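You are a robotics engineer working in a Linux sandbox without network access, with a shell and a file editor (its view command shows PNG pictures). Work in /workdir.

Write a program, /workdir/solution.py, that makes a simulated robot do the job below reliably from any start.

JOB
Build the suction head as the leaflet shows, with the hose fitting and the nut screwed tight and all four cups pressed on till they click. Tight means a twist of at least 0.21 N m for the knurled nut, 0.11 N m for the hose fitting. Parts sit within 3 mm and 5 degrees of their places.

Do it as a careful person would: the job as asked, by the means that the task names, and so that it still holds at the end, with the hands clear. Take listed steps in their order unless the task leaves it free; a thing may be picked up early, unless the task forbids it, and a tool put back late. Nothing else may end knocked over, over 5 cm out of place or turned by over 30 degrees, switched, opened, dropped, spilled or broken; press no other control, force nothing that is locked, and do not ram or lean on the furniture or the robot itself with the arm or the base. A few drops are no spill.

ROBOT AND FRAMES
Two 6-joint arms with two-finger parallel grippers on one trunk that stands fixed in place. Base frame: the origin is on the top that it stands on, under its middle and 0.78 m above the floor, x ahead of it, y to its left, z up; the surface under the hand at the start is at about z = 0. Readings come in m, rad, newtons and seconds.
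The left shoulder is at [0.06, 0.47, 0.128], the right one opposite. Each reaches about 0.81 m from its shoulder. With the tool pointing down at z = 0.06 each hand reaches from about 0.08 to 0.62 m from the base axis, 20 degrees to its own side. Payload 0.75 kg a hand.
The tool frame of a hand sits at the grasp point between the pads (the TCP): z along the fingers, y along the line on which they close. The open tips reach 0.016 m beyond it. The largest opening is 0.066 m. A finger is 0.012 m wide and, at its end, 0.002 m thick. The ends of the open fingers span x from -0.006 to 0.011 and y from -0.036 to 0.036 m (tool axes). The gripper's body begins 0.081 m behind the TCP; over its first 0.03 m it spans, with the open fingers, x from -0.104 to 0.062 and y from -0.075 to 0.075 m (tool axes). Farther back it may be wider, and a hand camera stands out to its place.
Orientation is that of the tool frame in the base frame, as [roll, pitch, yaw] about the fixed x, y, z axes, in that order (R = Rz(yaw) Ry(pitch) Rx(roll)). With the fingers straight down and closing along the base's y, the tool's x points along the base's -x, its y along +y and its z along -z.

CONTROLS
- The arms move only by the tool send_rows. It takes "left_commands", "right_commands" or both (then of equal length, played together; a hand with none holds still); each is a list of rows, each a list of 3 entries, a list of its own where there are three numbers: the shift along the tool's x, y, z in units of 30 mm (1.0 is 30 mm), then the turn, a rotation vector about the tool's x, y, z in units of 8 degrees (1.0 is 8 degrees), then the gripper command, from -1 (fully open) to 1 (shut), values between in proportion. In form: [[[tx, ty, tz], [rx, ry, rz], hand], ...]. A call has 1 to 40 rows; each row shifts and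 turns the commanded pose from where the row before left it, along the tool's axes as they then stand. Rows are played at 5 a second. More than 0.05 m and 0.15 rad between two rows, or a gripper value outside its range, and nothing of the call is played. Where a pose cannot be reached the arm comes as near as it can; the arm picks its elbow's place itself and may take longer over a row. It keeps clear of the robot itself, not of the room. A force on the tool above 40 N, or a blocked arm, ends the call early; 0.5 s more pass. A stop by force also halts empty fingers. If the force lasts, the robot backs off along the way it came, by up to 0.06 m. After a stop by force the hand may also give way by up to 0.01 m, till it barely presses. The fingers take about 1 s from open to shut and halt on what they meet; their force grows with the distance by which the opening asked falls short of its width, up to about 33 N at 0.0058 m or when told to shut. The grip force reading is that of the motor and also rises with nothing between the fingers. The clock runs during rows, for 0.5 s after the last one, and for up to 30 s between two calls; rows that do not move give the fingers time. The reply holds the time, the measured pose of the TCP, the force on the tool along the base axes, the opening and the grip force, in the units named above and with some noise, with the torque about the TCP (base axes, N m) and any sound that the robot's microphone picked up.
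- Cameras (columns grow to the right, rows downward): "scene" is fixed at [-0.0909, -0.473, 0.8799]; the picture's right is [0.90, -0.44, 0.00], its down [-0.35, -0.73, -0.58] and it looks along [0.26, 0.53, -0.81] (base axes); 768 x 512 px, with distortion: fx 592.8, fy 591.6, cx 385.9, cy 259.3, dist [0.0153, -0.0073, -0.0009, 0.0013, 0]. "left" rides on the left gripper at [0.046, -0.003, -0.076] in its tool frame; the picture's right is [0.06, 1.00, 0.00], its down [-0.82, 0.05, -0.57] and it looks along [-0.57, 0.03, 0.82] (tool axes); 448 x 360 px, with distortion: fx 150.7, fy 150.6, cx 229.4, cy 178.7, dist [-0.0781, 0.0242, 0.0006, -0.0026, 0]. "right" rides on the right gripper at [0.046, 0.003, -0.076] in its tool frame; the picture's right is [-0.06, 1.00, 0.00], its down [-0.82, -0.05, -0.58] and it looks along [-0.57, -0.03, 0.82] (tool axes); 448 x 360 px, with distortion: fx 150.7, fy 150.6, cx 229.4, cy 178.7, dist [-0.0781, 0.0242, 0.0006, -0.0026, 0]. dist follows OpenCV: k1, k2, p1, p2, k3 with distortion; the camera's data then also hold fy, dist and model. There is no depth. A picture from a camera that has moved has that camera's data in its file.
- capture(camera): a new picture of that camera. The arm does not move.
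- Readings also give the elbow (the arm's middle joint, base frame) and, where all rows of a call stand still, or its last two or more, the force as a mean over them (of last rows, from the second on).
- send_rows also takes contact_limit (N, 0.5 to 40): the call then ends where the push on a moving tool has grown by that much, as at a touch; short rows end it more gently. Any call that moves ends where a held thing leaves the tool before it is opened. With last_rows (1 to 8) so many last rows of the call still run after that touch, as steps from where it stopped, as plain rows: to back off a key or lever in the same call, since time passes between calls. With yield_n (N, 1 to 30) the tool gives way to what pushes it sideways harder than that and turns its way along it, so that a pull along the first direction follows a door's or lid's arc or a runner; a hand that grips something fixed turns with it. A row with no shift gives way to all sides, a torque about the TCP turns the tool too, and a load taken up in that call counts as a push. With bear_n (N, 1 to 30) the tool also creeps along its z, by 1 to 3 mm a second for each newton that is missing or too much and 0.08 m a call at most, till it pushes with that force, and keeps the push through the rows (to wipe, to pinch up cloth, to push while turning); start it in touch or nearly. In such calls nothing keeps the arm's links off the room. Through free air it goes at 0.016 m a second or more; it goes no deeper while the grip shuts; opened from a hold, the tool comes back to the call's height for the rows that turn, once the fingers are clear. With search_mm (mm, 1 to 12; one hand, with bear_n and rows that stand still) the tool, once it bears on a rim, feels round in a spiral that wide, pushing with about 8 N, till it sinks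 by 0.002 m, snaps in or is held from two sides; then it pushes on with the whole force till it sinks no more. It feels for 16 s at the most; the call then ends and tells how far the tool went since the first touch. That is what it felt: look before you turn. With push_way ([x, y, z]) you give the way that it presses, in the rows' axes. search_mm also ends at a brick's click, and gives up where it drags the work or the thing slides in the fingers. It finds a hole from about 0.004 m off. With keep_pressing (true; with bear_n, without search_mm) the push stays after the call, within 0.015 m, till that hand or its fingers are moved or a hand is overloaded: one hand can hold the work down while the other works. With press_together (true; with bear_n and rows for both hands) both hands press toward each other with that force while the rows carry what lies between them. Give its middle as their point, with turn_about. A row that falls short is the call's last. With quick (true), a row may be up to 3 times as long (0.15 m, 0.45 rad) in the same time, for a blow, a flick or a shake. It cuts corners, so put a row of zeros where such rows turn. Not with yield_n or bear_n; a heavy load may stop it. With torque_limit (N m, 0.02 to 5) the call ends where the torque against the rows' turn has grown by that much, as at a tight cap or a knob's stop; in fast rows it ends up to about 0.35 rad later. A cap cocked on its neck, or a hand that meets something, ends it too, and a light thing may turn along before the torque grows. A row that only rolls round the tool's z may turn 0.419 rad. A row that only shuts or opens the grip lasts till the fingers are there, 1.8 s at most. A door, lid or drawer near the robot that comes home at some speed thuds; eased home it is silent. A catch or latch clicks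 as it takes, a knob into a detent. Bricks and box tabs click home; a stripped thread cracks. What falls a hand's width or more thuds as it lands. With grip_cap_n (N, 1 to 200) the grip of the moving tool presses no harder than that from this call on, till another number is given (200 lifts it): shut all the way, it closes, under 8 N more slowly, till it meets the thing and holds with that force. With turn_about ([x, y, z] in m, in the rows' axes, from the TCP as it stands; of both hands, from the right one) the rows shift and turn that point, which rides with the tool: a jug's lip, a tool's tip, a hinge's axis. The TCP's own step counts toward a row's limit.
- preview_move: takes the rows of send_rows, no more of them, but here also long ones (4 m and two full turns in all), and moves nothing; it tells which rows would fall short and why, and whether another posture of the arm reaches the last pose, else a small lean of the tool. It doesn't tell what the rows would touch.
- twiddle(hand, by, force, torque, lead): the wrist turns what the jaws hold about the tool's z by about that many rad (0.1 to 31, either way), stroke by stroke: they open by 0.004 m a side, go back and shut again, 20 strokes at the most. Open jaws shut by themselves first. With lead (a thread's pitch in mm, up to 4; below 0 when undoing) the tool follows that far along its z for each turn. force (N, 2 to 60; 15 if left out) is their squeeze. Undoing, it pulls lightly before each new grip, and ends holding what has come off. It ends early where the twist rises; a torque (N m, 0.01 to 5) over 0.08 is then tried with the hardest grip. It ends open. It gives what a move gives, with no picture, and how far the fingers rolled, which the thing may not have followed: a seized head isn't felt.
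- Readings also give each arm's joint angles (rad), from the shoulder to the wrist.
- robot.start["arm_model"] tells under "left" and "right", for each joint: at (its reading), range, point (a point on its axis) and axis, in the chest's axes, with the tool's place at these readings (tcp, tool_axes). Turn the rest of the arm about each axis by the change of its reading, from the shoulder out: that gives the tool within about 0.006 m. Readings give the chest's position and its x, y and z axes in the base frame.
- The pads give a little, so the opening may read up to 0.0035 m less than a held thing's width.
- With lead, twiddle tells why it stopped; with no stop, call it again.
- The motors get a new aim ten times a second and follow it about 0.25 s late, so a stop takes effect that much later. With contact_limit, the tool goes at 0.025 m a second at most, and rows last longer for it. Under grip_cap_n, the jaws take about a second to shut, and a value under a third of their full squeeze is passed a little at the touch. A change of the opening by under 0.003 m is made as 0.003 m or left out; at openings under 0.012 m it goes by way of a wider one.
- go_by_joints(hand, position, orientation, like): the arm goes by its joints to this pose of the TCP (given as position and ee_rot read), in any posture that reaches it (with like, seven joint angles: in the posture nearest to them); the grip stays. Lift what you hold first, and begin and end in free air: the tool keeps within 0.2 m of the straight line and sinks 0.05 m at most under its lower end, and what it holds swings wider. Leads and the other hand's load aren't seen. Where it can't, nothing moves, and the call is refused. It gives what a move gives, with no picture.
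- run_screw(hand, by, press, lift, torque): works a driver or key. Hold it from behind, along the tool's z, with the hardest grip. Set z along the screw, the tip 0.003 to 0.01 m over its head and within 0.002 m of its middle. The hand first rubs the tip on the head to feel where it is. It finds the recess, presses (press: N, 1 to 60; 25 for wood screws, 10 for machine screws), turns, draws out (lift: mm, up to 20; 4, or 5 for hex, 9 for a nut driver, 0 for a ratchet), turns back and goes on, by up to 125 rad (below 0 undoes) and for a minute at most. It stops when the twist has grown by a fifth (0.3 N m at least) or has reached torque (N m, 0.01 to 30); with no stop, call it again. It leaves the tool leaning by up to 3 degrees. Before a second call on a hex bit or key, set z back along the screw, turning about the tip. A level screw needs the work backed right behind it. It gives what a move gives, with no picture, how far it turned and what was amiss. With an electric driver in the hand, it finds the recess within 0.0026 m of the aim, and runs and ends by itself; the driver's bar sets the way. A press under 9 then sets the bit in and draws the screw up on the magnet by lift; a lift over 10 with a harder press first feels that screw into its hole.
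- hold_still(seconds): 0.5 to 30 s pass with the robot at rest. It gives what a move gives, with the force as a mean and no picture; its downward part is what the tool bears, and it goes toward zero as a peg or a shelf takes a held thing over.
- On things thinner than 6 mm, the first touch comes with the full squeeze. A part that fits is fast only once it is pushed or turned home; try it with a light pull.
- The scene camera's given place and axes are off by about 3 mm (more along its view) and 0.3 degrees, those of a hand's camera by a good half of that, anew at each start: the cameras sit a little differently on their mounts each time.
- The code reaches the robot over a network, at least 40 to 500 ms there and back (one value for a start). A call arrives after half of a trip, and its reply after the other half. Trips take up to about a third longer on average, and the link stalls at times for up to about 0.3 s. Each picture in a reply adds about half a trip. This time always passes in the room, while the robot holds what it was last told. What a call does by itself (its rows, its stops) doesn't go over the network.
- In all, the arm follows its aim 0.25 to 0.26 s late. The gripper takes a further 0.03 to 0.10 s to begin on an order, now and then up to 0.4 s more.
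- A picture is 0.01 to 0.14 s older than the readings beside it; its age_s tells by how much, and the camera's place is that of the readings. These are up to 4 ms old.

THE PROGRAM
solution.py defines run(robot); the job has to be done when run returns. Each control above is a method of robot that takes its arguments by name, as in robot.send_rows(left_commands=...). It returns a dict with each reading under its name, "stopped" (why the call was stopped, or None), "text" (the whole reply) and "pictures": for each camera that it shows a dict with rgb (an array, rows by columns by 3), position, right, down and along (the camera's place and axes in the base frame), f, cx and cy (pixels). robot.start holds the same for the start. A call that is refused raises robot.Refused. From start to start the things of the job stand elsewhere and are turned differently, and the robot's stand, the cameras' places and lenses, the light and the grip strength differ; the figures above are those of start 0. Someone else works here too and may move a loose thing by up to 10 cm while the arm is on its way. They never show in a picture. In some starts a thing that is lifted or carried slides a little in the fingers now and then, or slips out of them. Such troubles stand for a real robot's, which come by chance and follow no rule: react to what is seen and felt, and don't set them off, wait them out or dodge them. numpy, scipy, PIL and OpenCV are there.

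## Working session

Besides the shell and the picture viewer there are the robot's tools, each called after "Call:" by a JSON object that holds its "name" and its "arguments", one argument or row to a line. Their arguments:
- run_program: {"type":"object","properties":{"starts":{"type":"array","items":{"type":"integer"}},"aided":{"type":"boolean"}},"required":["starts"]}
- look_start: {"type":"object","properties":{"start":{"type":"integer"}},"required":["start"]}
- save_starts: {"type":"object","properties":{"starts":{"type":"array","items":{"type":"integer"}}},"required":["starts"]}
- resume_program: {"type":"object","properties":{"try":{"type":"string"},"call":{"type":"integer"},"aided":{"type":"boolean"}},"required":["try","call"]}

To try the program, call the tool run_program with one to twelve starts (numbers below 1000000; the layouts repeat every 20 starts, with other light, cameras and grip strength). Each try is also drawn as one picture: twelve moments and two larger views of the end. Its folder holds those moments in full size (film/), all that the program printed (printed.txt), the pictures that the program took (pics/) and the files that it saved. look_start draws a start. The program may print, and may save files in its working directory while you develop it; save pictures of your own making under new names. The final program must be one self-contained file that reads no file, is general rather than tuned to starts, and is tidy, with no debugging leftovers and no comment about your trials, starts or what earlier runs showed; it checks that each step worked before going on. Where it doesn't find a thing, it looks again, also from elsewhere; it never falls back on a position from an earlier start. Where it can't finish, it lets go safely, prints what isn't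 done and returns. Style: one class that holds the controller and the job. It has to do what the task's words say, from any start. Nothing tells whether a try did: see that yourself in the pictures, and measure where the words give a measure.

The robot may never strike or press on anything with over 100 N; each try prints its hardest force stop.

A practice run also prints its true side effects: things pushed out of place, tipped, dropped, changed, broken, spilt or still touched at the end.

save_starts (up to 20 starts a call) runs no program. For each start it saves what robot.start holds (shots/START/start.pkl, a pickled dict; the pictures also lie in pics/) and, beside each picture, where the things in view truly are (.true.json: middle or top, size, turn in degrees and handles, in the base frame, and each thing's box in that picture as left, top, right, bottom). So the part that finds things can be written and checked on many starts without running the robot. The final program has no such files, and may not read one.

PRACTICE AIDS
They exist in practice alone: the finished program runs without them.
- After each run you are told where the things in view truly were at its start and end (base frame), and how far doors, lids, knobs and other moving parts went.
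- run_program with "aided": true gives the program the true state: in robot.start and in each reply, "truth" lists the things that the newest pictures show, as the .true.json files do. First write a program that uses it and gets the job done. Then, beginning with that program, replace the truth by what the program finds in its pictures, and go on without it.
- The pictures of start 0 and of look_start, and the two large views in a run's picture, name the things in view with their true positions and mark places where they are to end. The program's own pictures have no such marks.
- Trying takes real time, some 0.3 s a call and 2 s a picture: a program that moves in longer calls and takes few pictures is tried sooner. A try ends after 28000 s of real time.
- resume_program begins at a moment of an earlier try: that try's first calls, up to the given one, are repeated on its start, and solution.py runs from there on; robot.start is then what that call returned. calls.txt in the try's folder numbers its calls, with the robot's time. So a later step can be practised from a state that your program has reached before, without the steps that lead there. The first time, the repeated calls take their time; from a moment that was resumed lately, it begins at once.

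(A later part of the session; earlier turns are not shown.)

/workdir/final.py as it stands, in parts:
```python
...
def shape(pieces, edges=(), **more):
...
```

View /workdir/v/a.png

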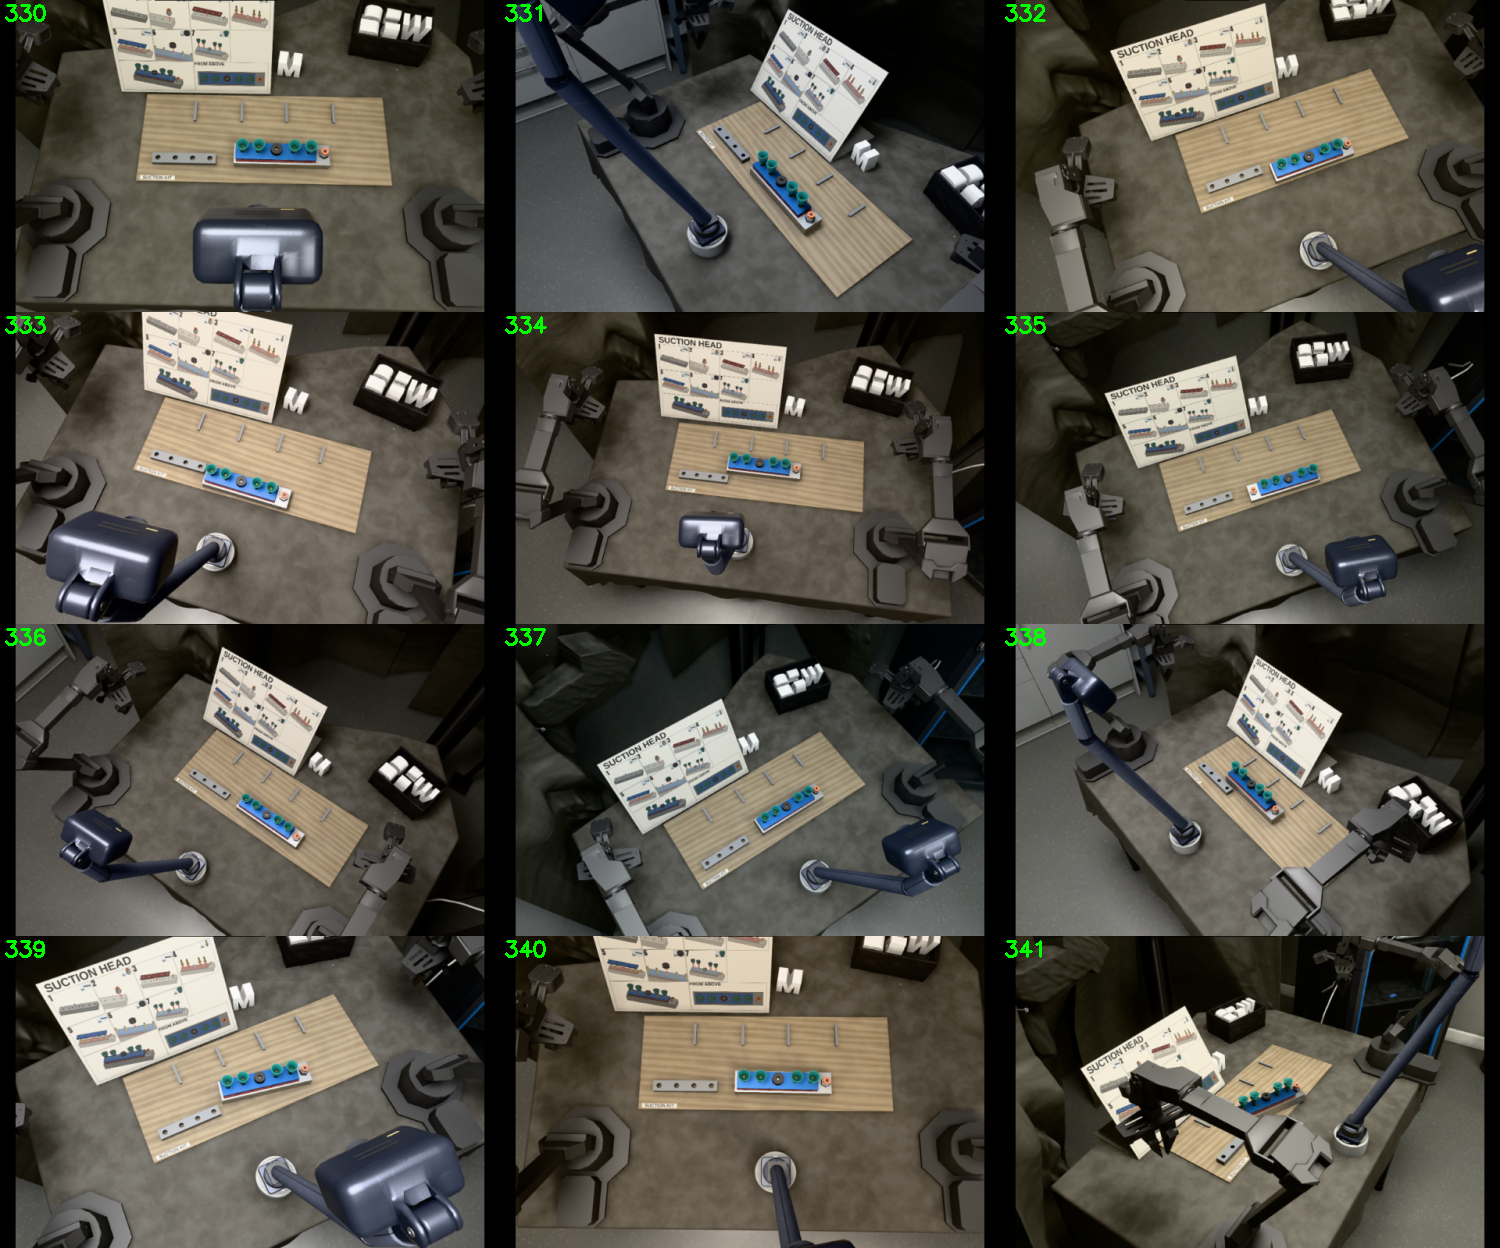

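```bash
cd /workdir; python3 - <<'E'
import glob,cv2,numpy as np,os
rows=[]
for s in (330,332,339,341):
    ims=[]
    for p in sorted(glob.glob(f'runs/054_start{s}/film/*.png')):
        im=cv2.resize(cv2.imread(p),(320,200),interpolation=cv2.INTER_AREA)
        cv2.putText(im,f'{s} '+os.path.basename(p)[3:-4],(4,16),0,.5,(0,255,0),1); ims.append(im)
    rows+= [np.hstack(ims[:6]),np.hstack(ims[6:12])]
cv2.imwrite('v/a.png',np.vstack(rows))
E
grep -n "#" solution.py | head -20; grep -n "open(\|import \|truth\|pickle\|imwrite" solution.py | head -20; python3 -m pyflakes solution.py 2>&1 | head; grep -n "^class \|^def " solution.py | wc -l; grep -n "^class " solution.py; sed -n 1,25p solution.py
```

```text
28:# ---------------------------------------------------------------- geometry
111:# ---------------------------------------------------------------- shapes (given in mm)
193:    # What stands behind the board (the leaflet on its stand, and stock), in the board's frame.
199:# One finger with the jaws shut, and the gripper's body, in the tool frame.
264:# ---------------------------------------------------------------- pictures
344:# ---------------------------------------------------------------- arm kinematics
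393:# Colours, from the logarithms of red to green, of brightness and of blue to green, each beside the board's wood.
409:# Where the left hand looks from in a survey: x, y, z, and yaw and tilt in degrees. The right hand mirrors it.
416:# The planes that bound the work area; the first is the table's top.
475:    # ------------------------------------------------------------ the model of the room
598:    # ------------------------------------------------------------ fitting the model to pictures
727:    # ------------------------------------------------------------ finding the large things
836:    # ------------------------------------------------------------ finding the small parts
981:    # ------------------------------------------------------------ moving
1212:    # ------------------------------------------------------------ looking
1451:    # ------------------------------------------------------------ planning grasps
1571:    # ------------------------------------------------------------ taking and leaving
1757:    # ------------------------------------------------------------ the steps of the leaflet
8:from itertools import product
9:from operator import itemgetter
10:from types import SimpleNamespace
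12:import cv2
13:import numpy as np
14:from scipy.spatial import ConvexHull
15:from scipy.spatial.transform import Rotation
python3.13: No module named pyflakes
49
24:class Record(SimpleNamespace):
452:class SuctionHeadJob:
"""Builds the suction head of the leaflet with a two-armed robot.

One Kalman filter holds the errors of both arms, the camera mounts and the poses of all
things, and is updated by fitting the things' edges to each picture. A sampling planner picks
grasps that keep clear of the rest. Each step is checked by sight or by feel, and tried again
where it failed.
"""
from itertools import product
from operator import itemgetter
from types import SimpleNamespace

import cv2
import numpy as np
from scipy.spatial import ConvexHull
from scipy.spatial.transform import Rotation

MM, DEG = 1e-3, np.pi / 180
EX, EY, EZ = np.eye(3)
DOWN = np.diag([-1.0, 1.0, -1.0])
OPEN = 66 * MM
MERIT = itemgetter(0)


class Record(SimpleNamespace):
    __eq__, __ne__, __hash__ = object.__eq__, object.__ne__, object.__hash__
```

View /workdir/v/a.png

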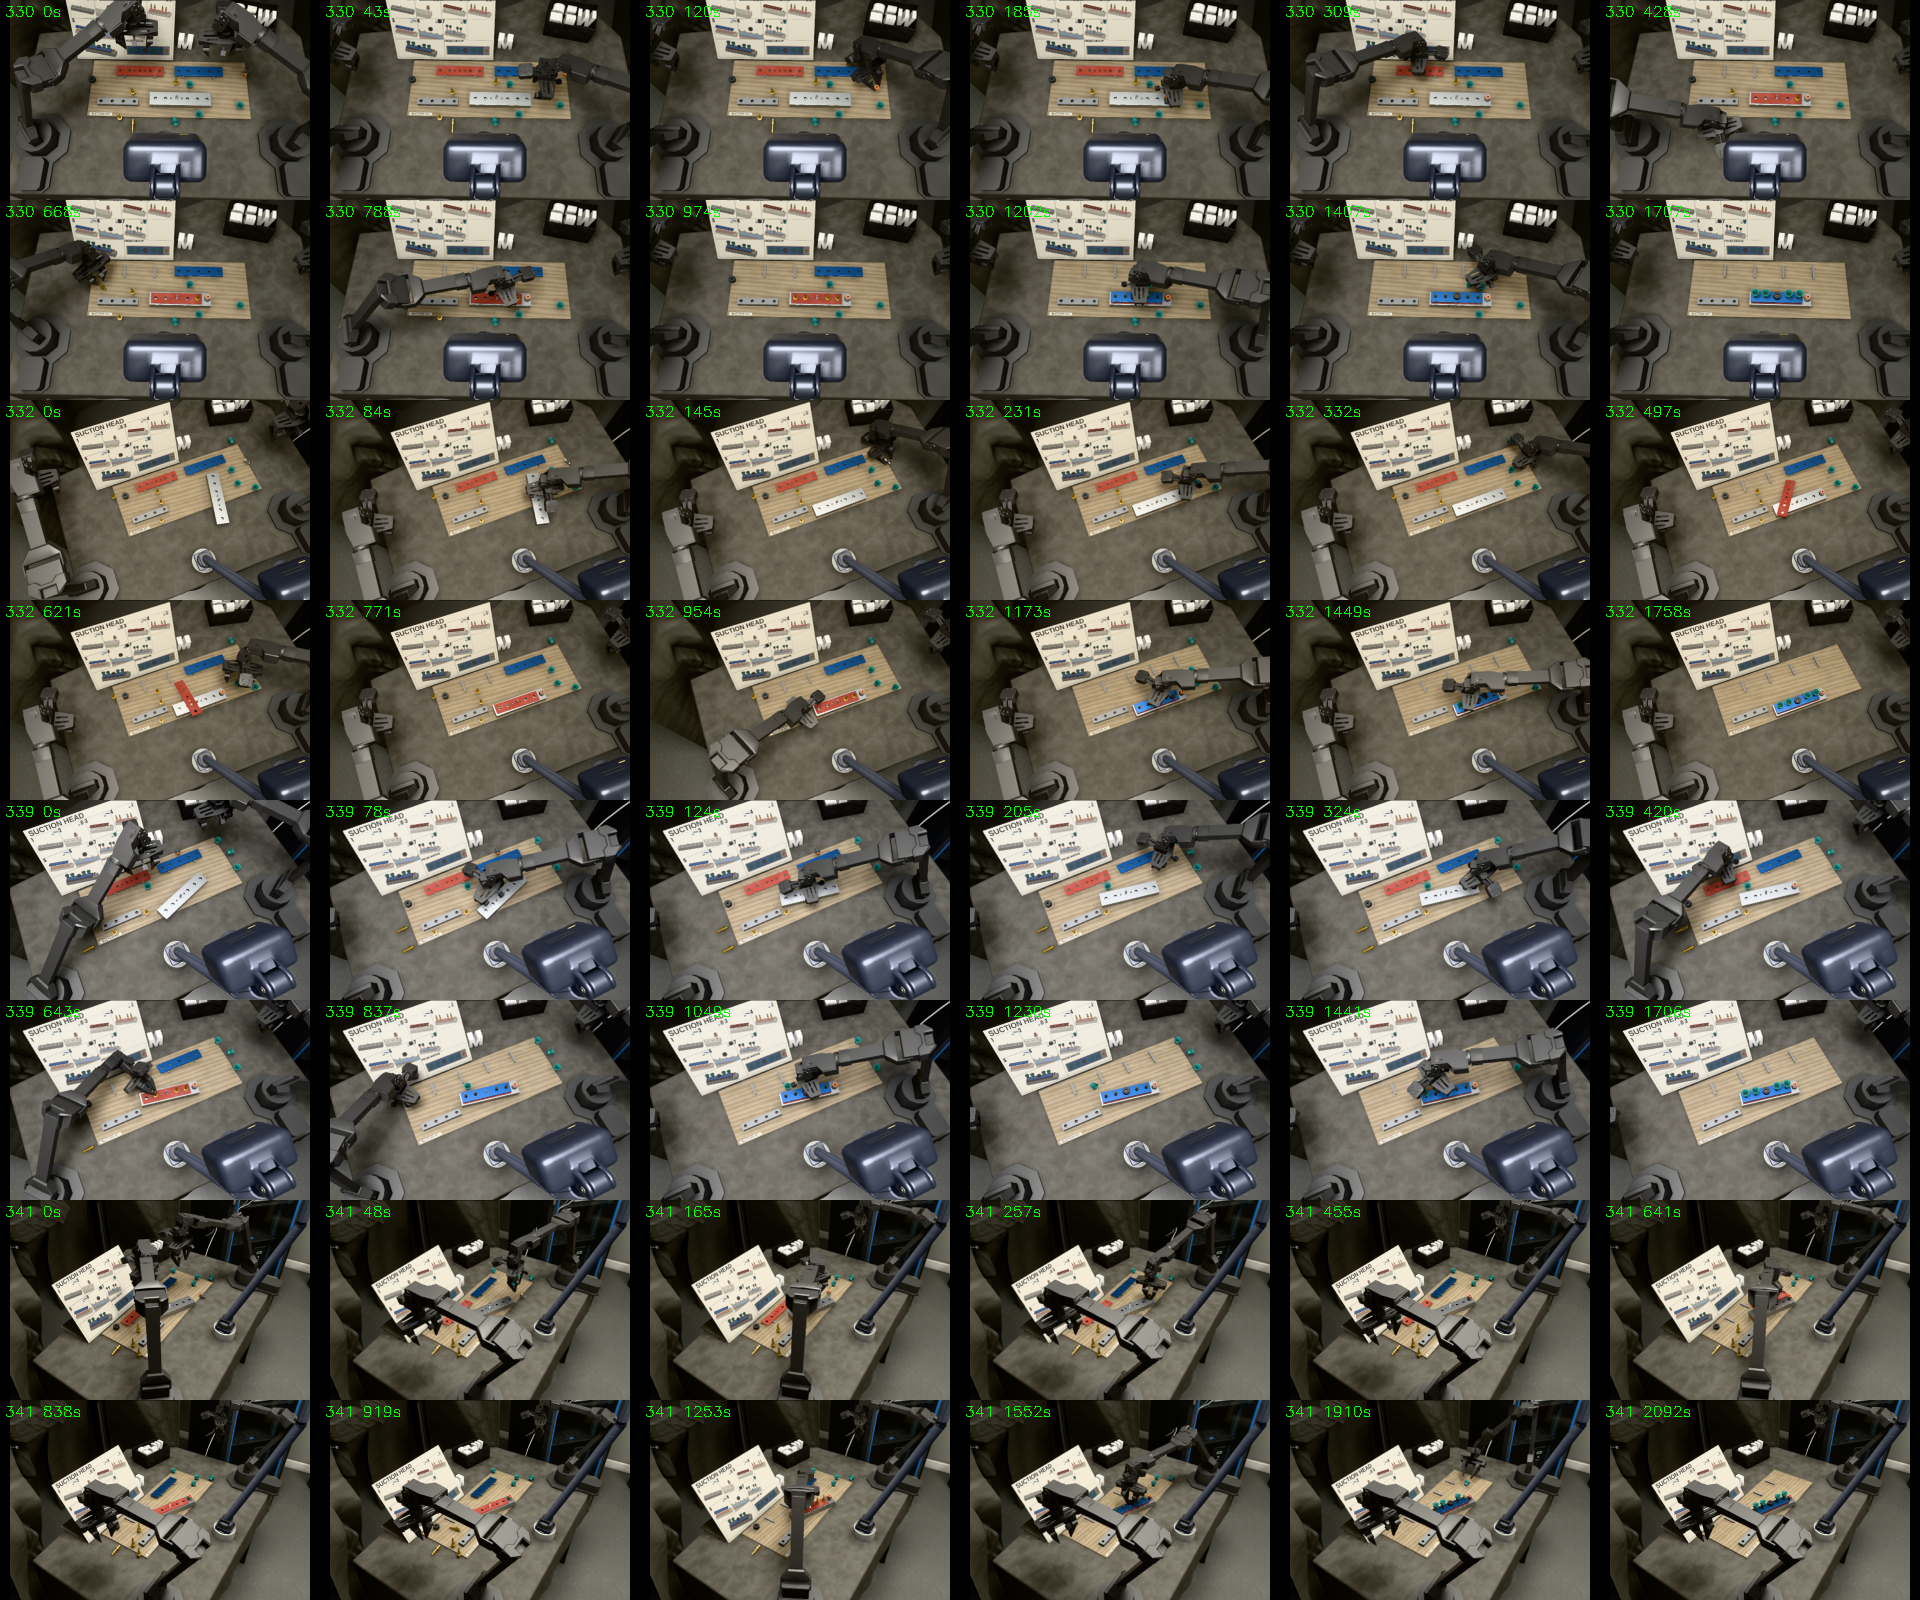

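```bash
cd /workdir; python3 - <<'E'
import glob,cv2,numpy as np,os
def crop(s,k,box):
    p=sorted(glob.glob(f'runs/054_start{s}/film/*.png'))[k]; im=cv2.imread(p); h,w=im.shape[:2]
    x0,y0,x1,y1=box; c=cv2.resize(im[int(y0*h):int(y1*h),int(x0*w):int(x1*w)],(480,360),interpolation=cv2.INTER_CUBIC)
    cv2.putText(c,f'{s} '+os.path.basename(p)[3:-4],(4,18),0,.6,(0,255,0),2); return c
a=[crop(339,k,(.33,.28,.68,.68)) for k in (5,7,9)]
b=[crop(341,k,(.3,.45,.65,.87)) for k in (4,6,7)]
cv2.imwrite('v/a.png',np.vstack([np.hstack(a),np.hstack(b)]))
E
cmp solution.py final.py && echo final-in-place
```

```text
final-in-place
```

View /workdir/v/a.png

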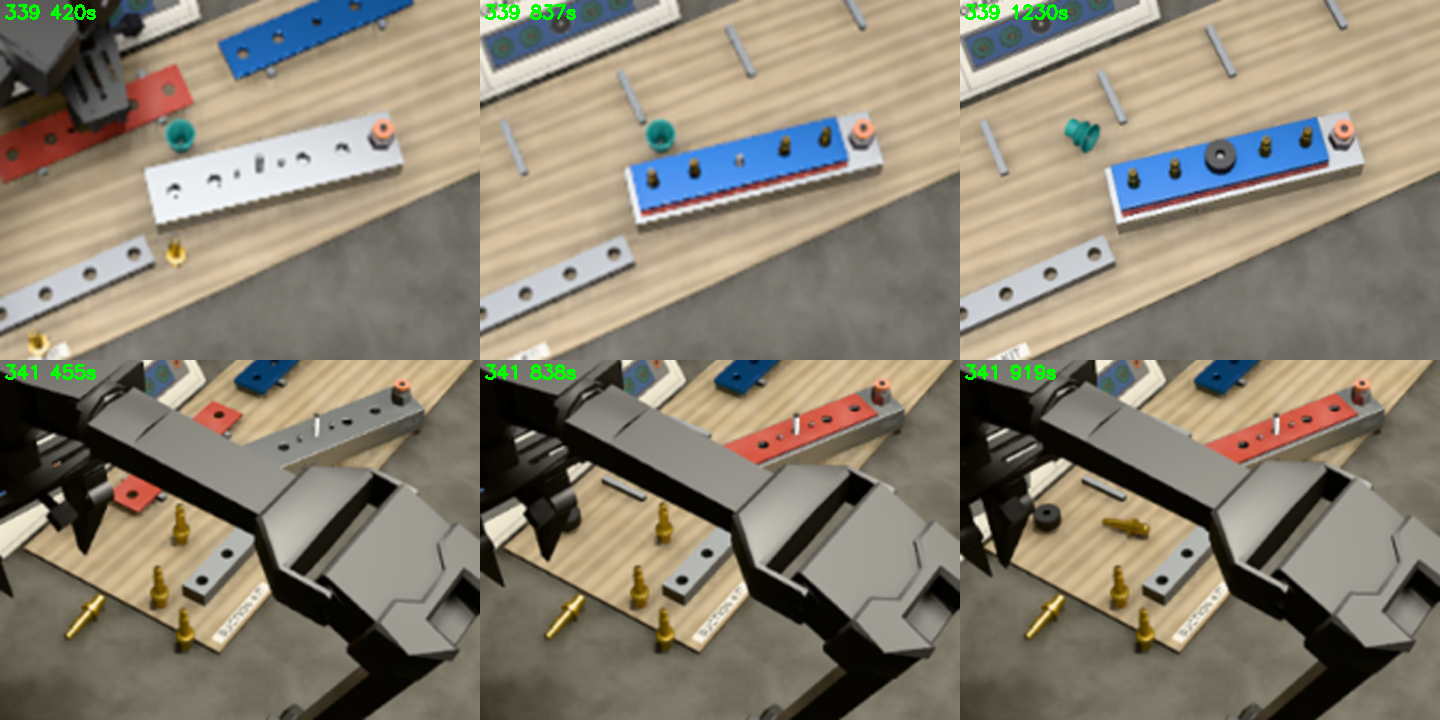

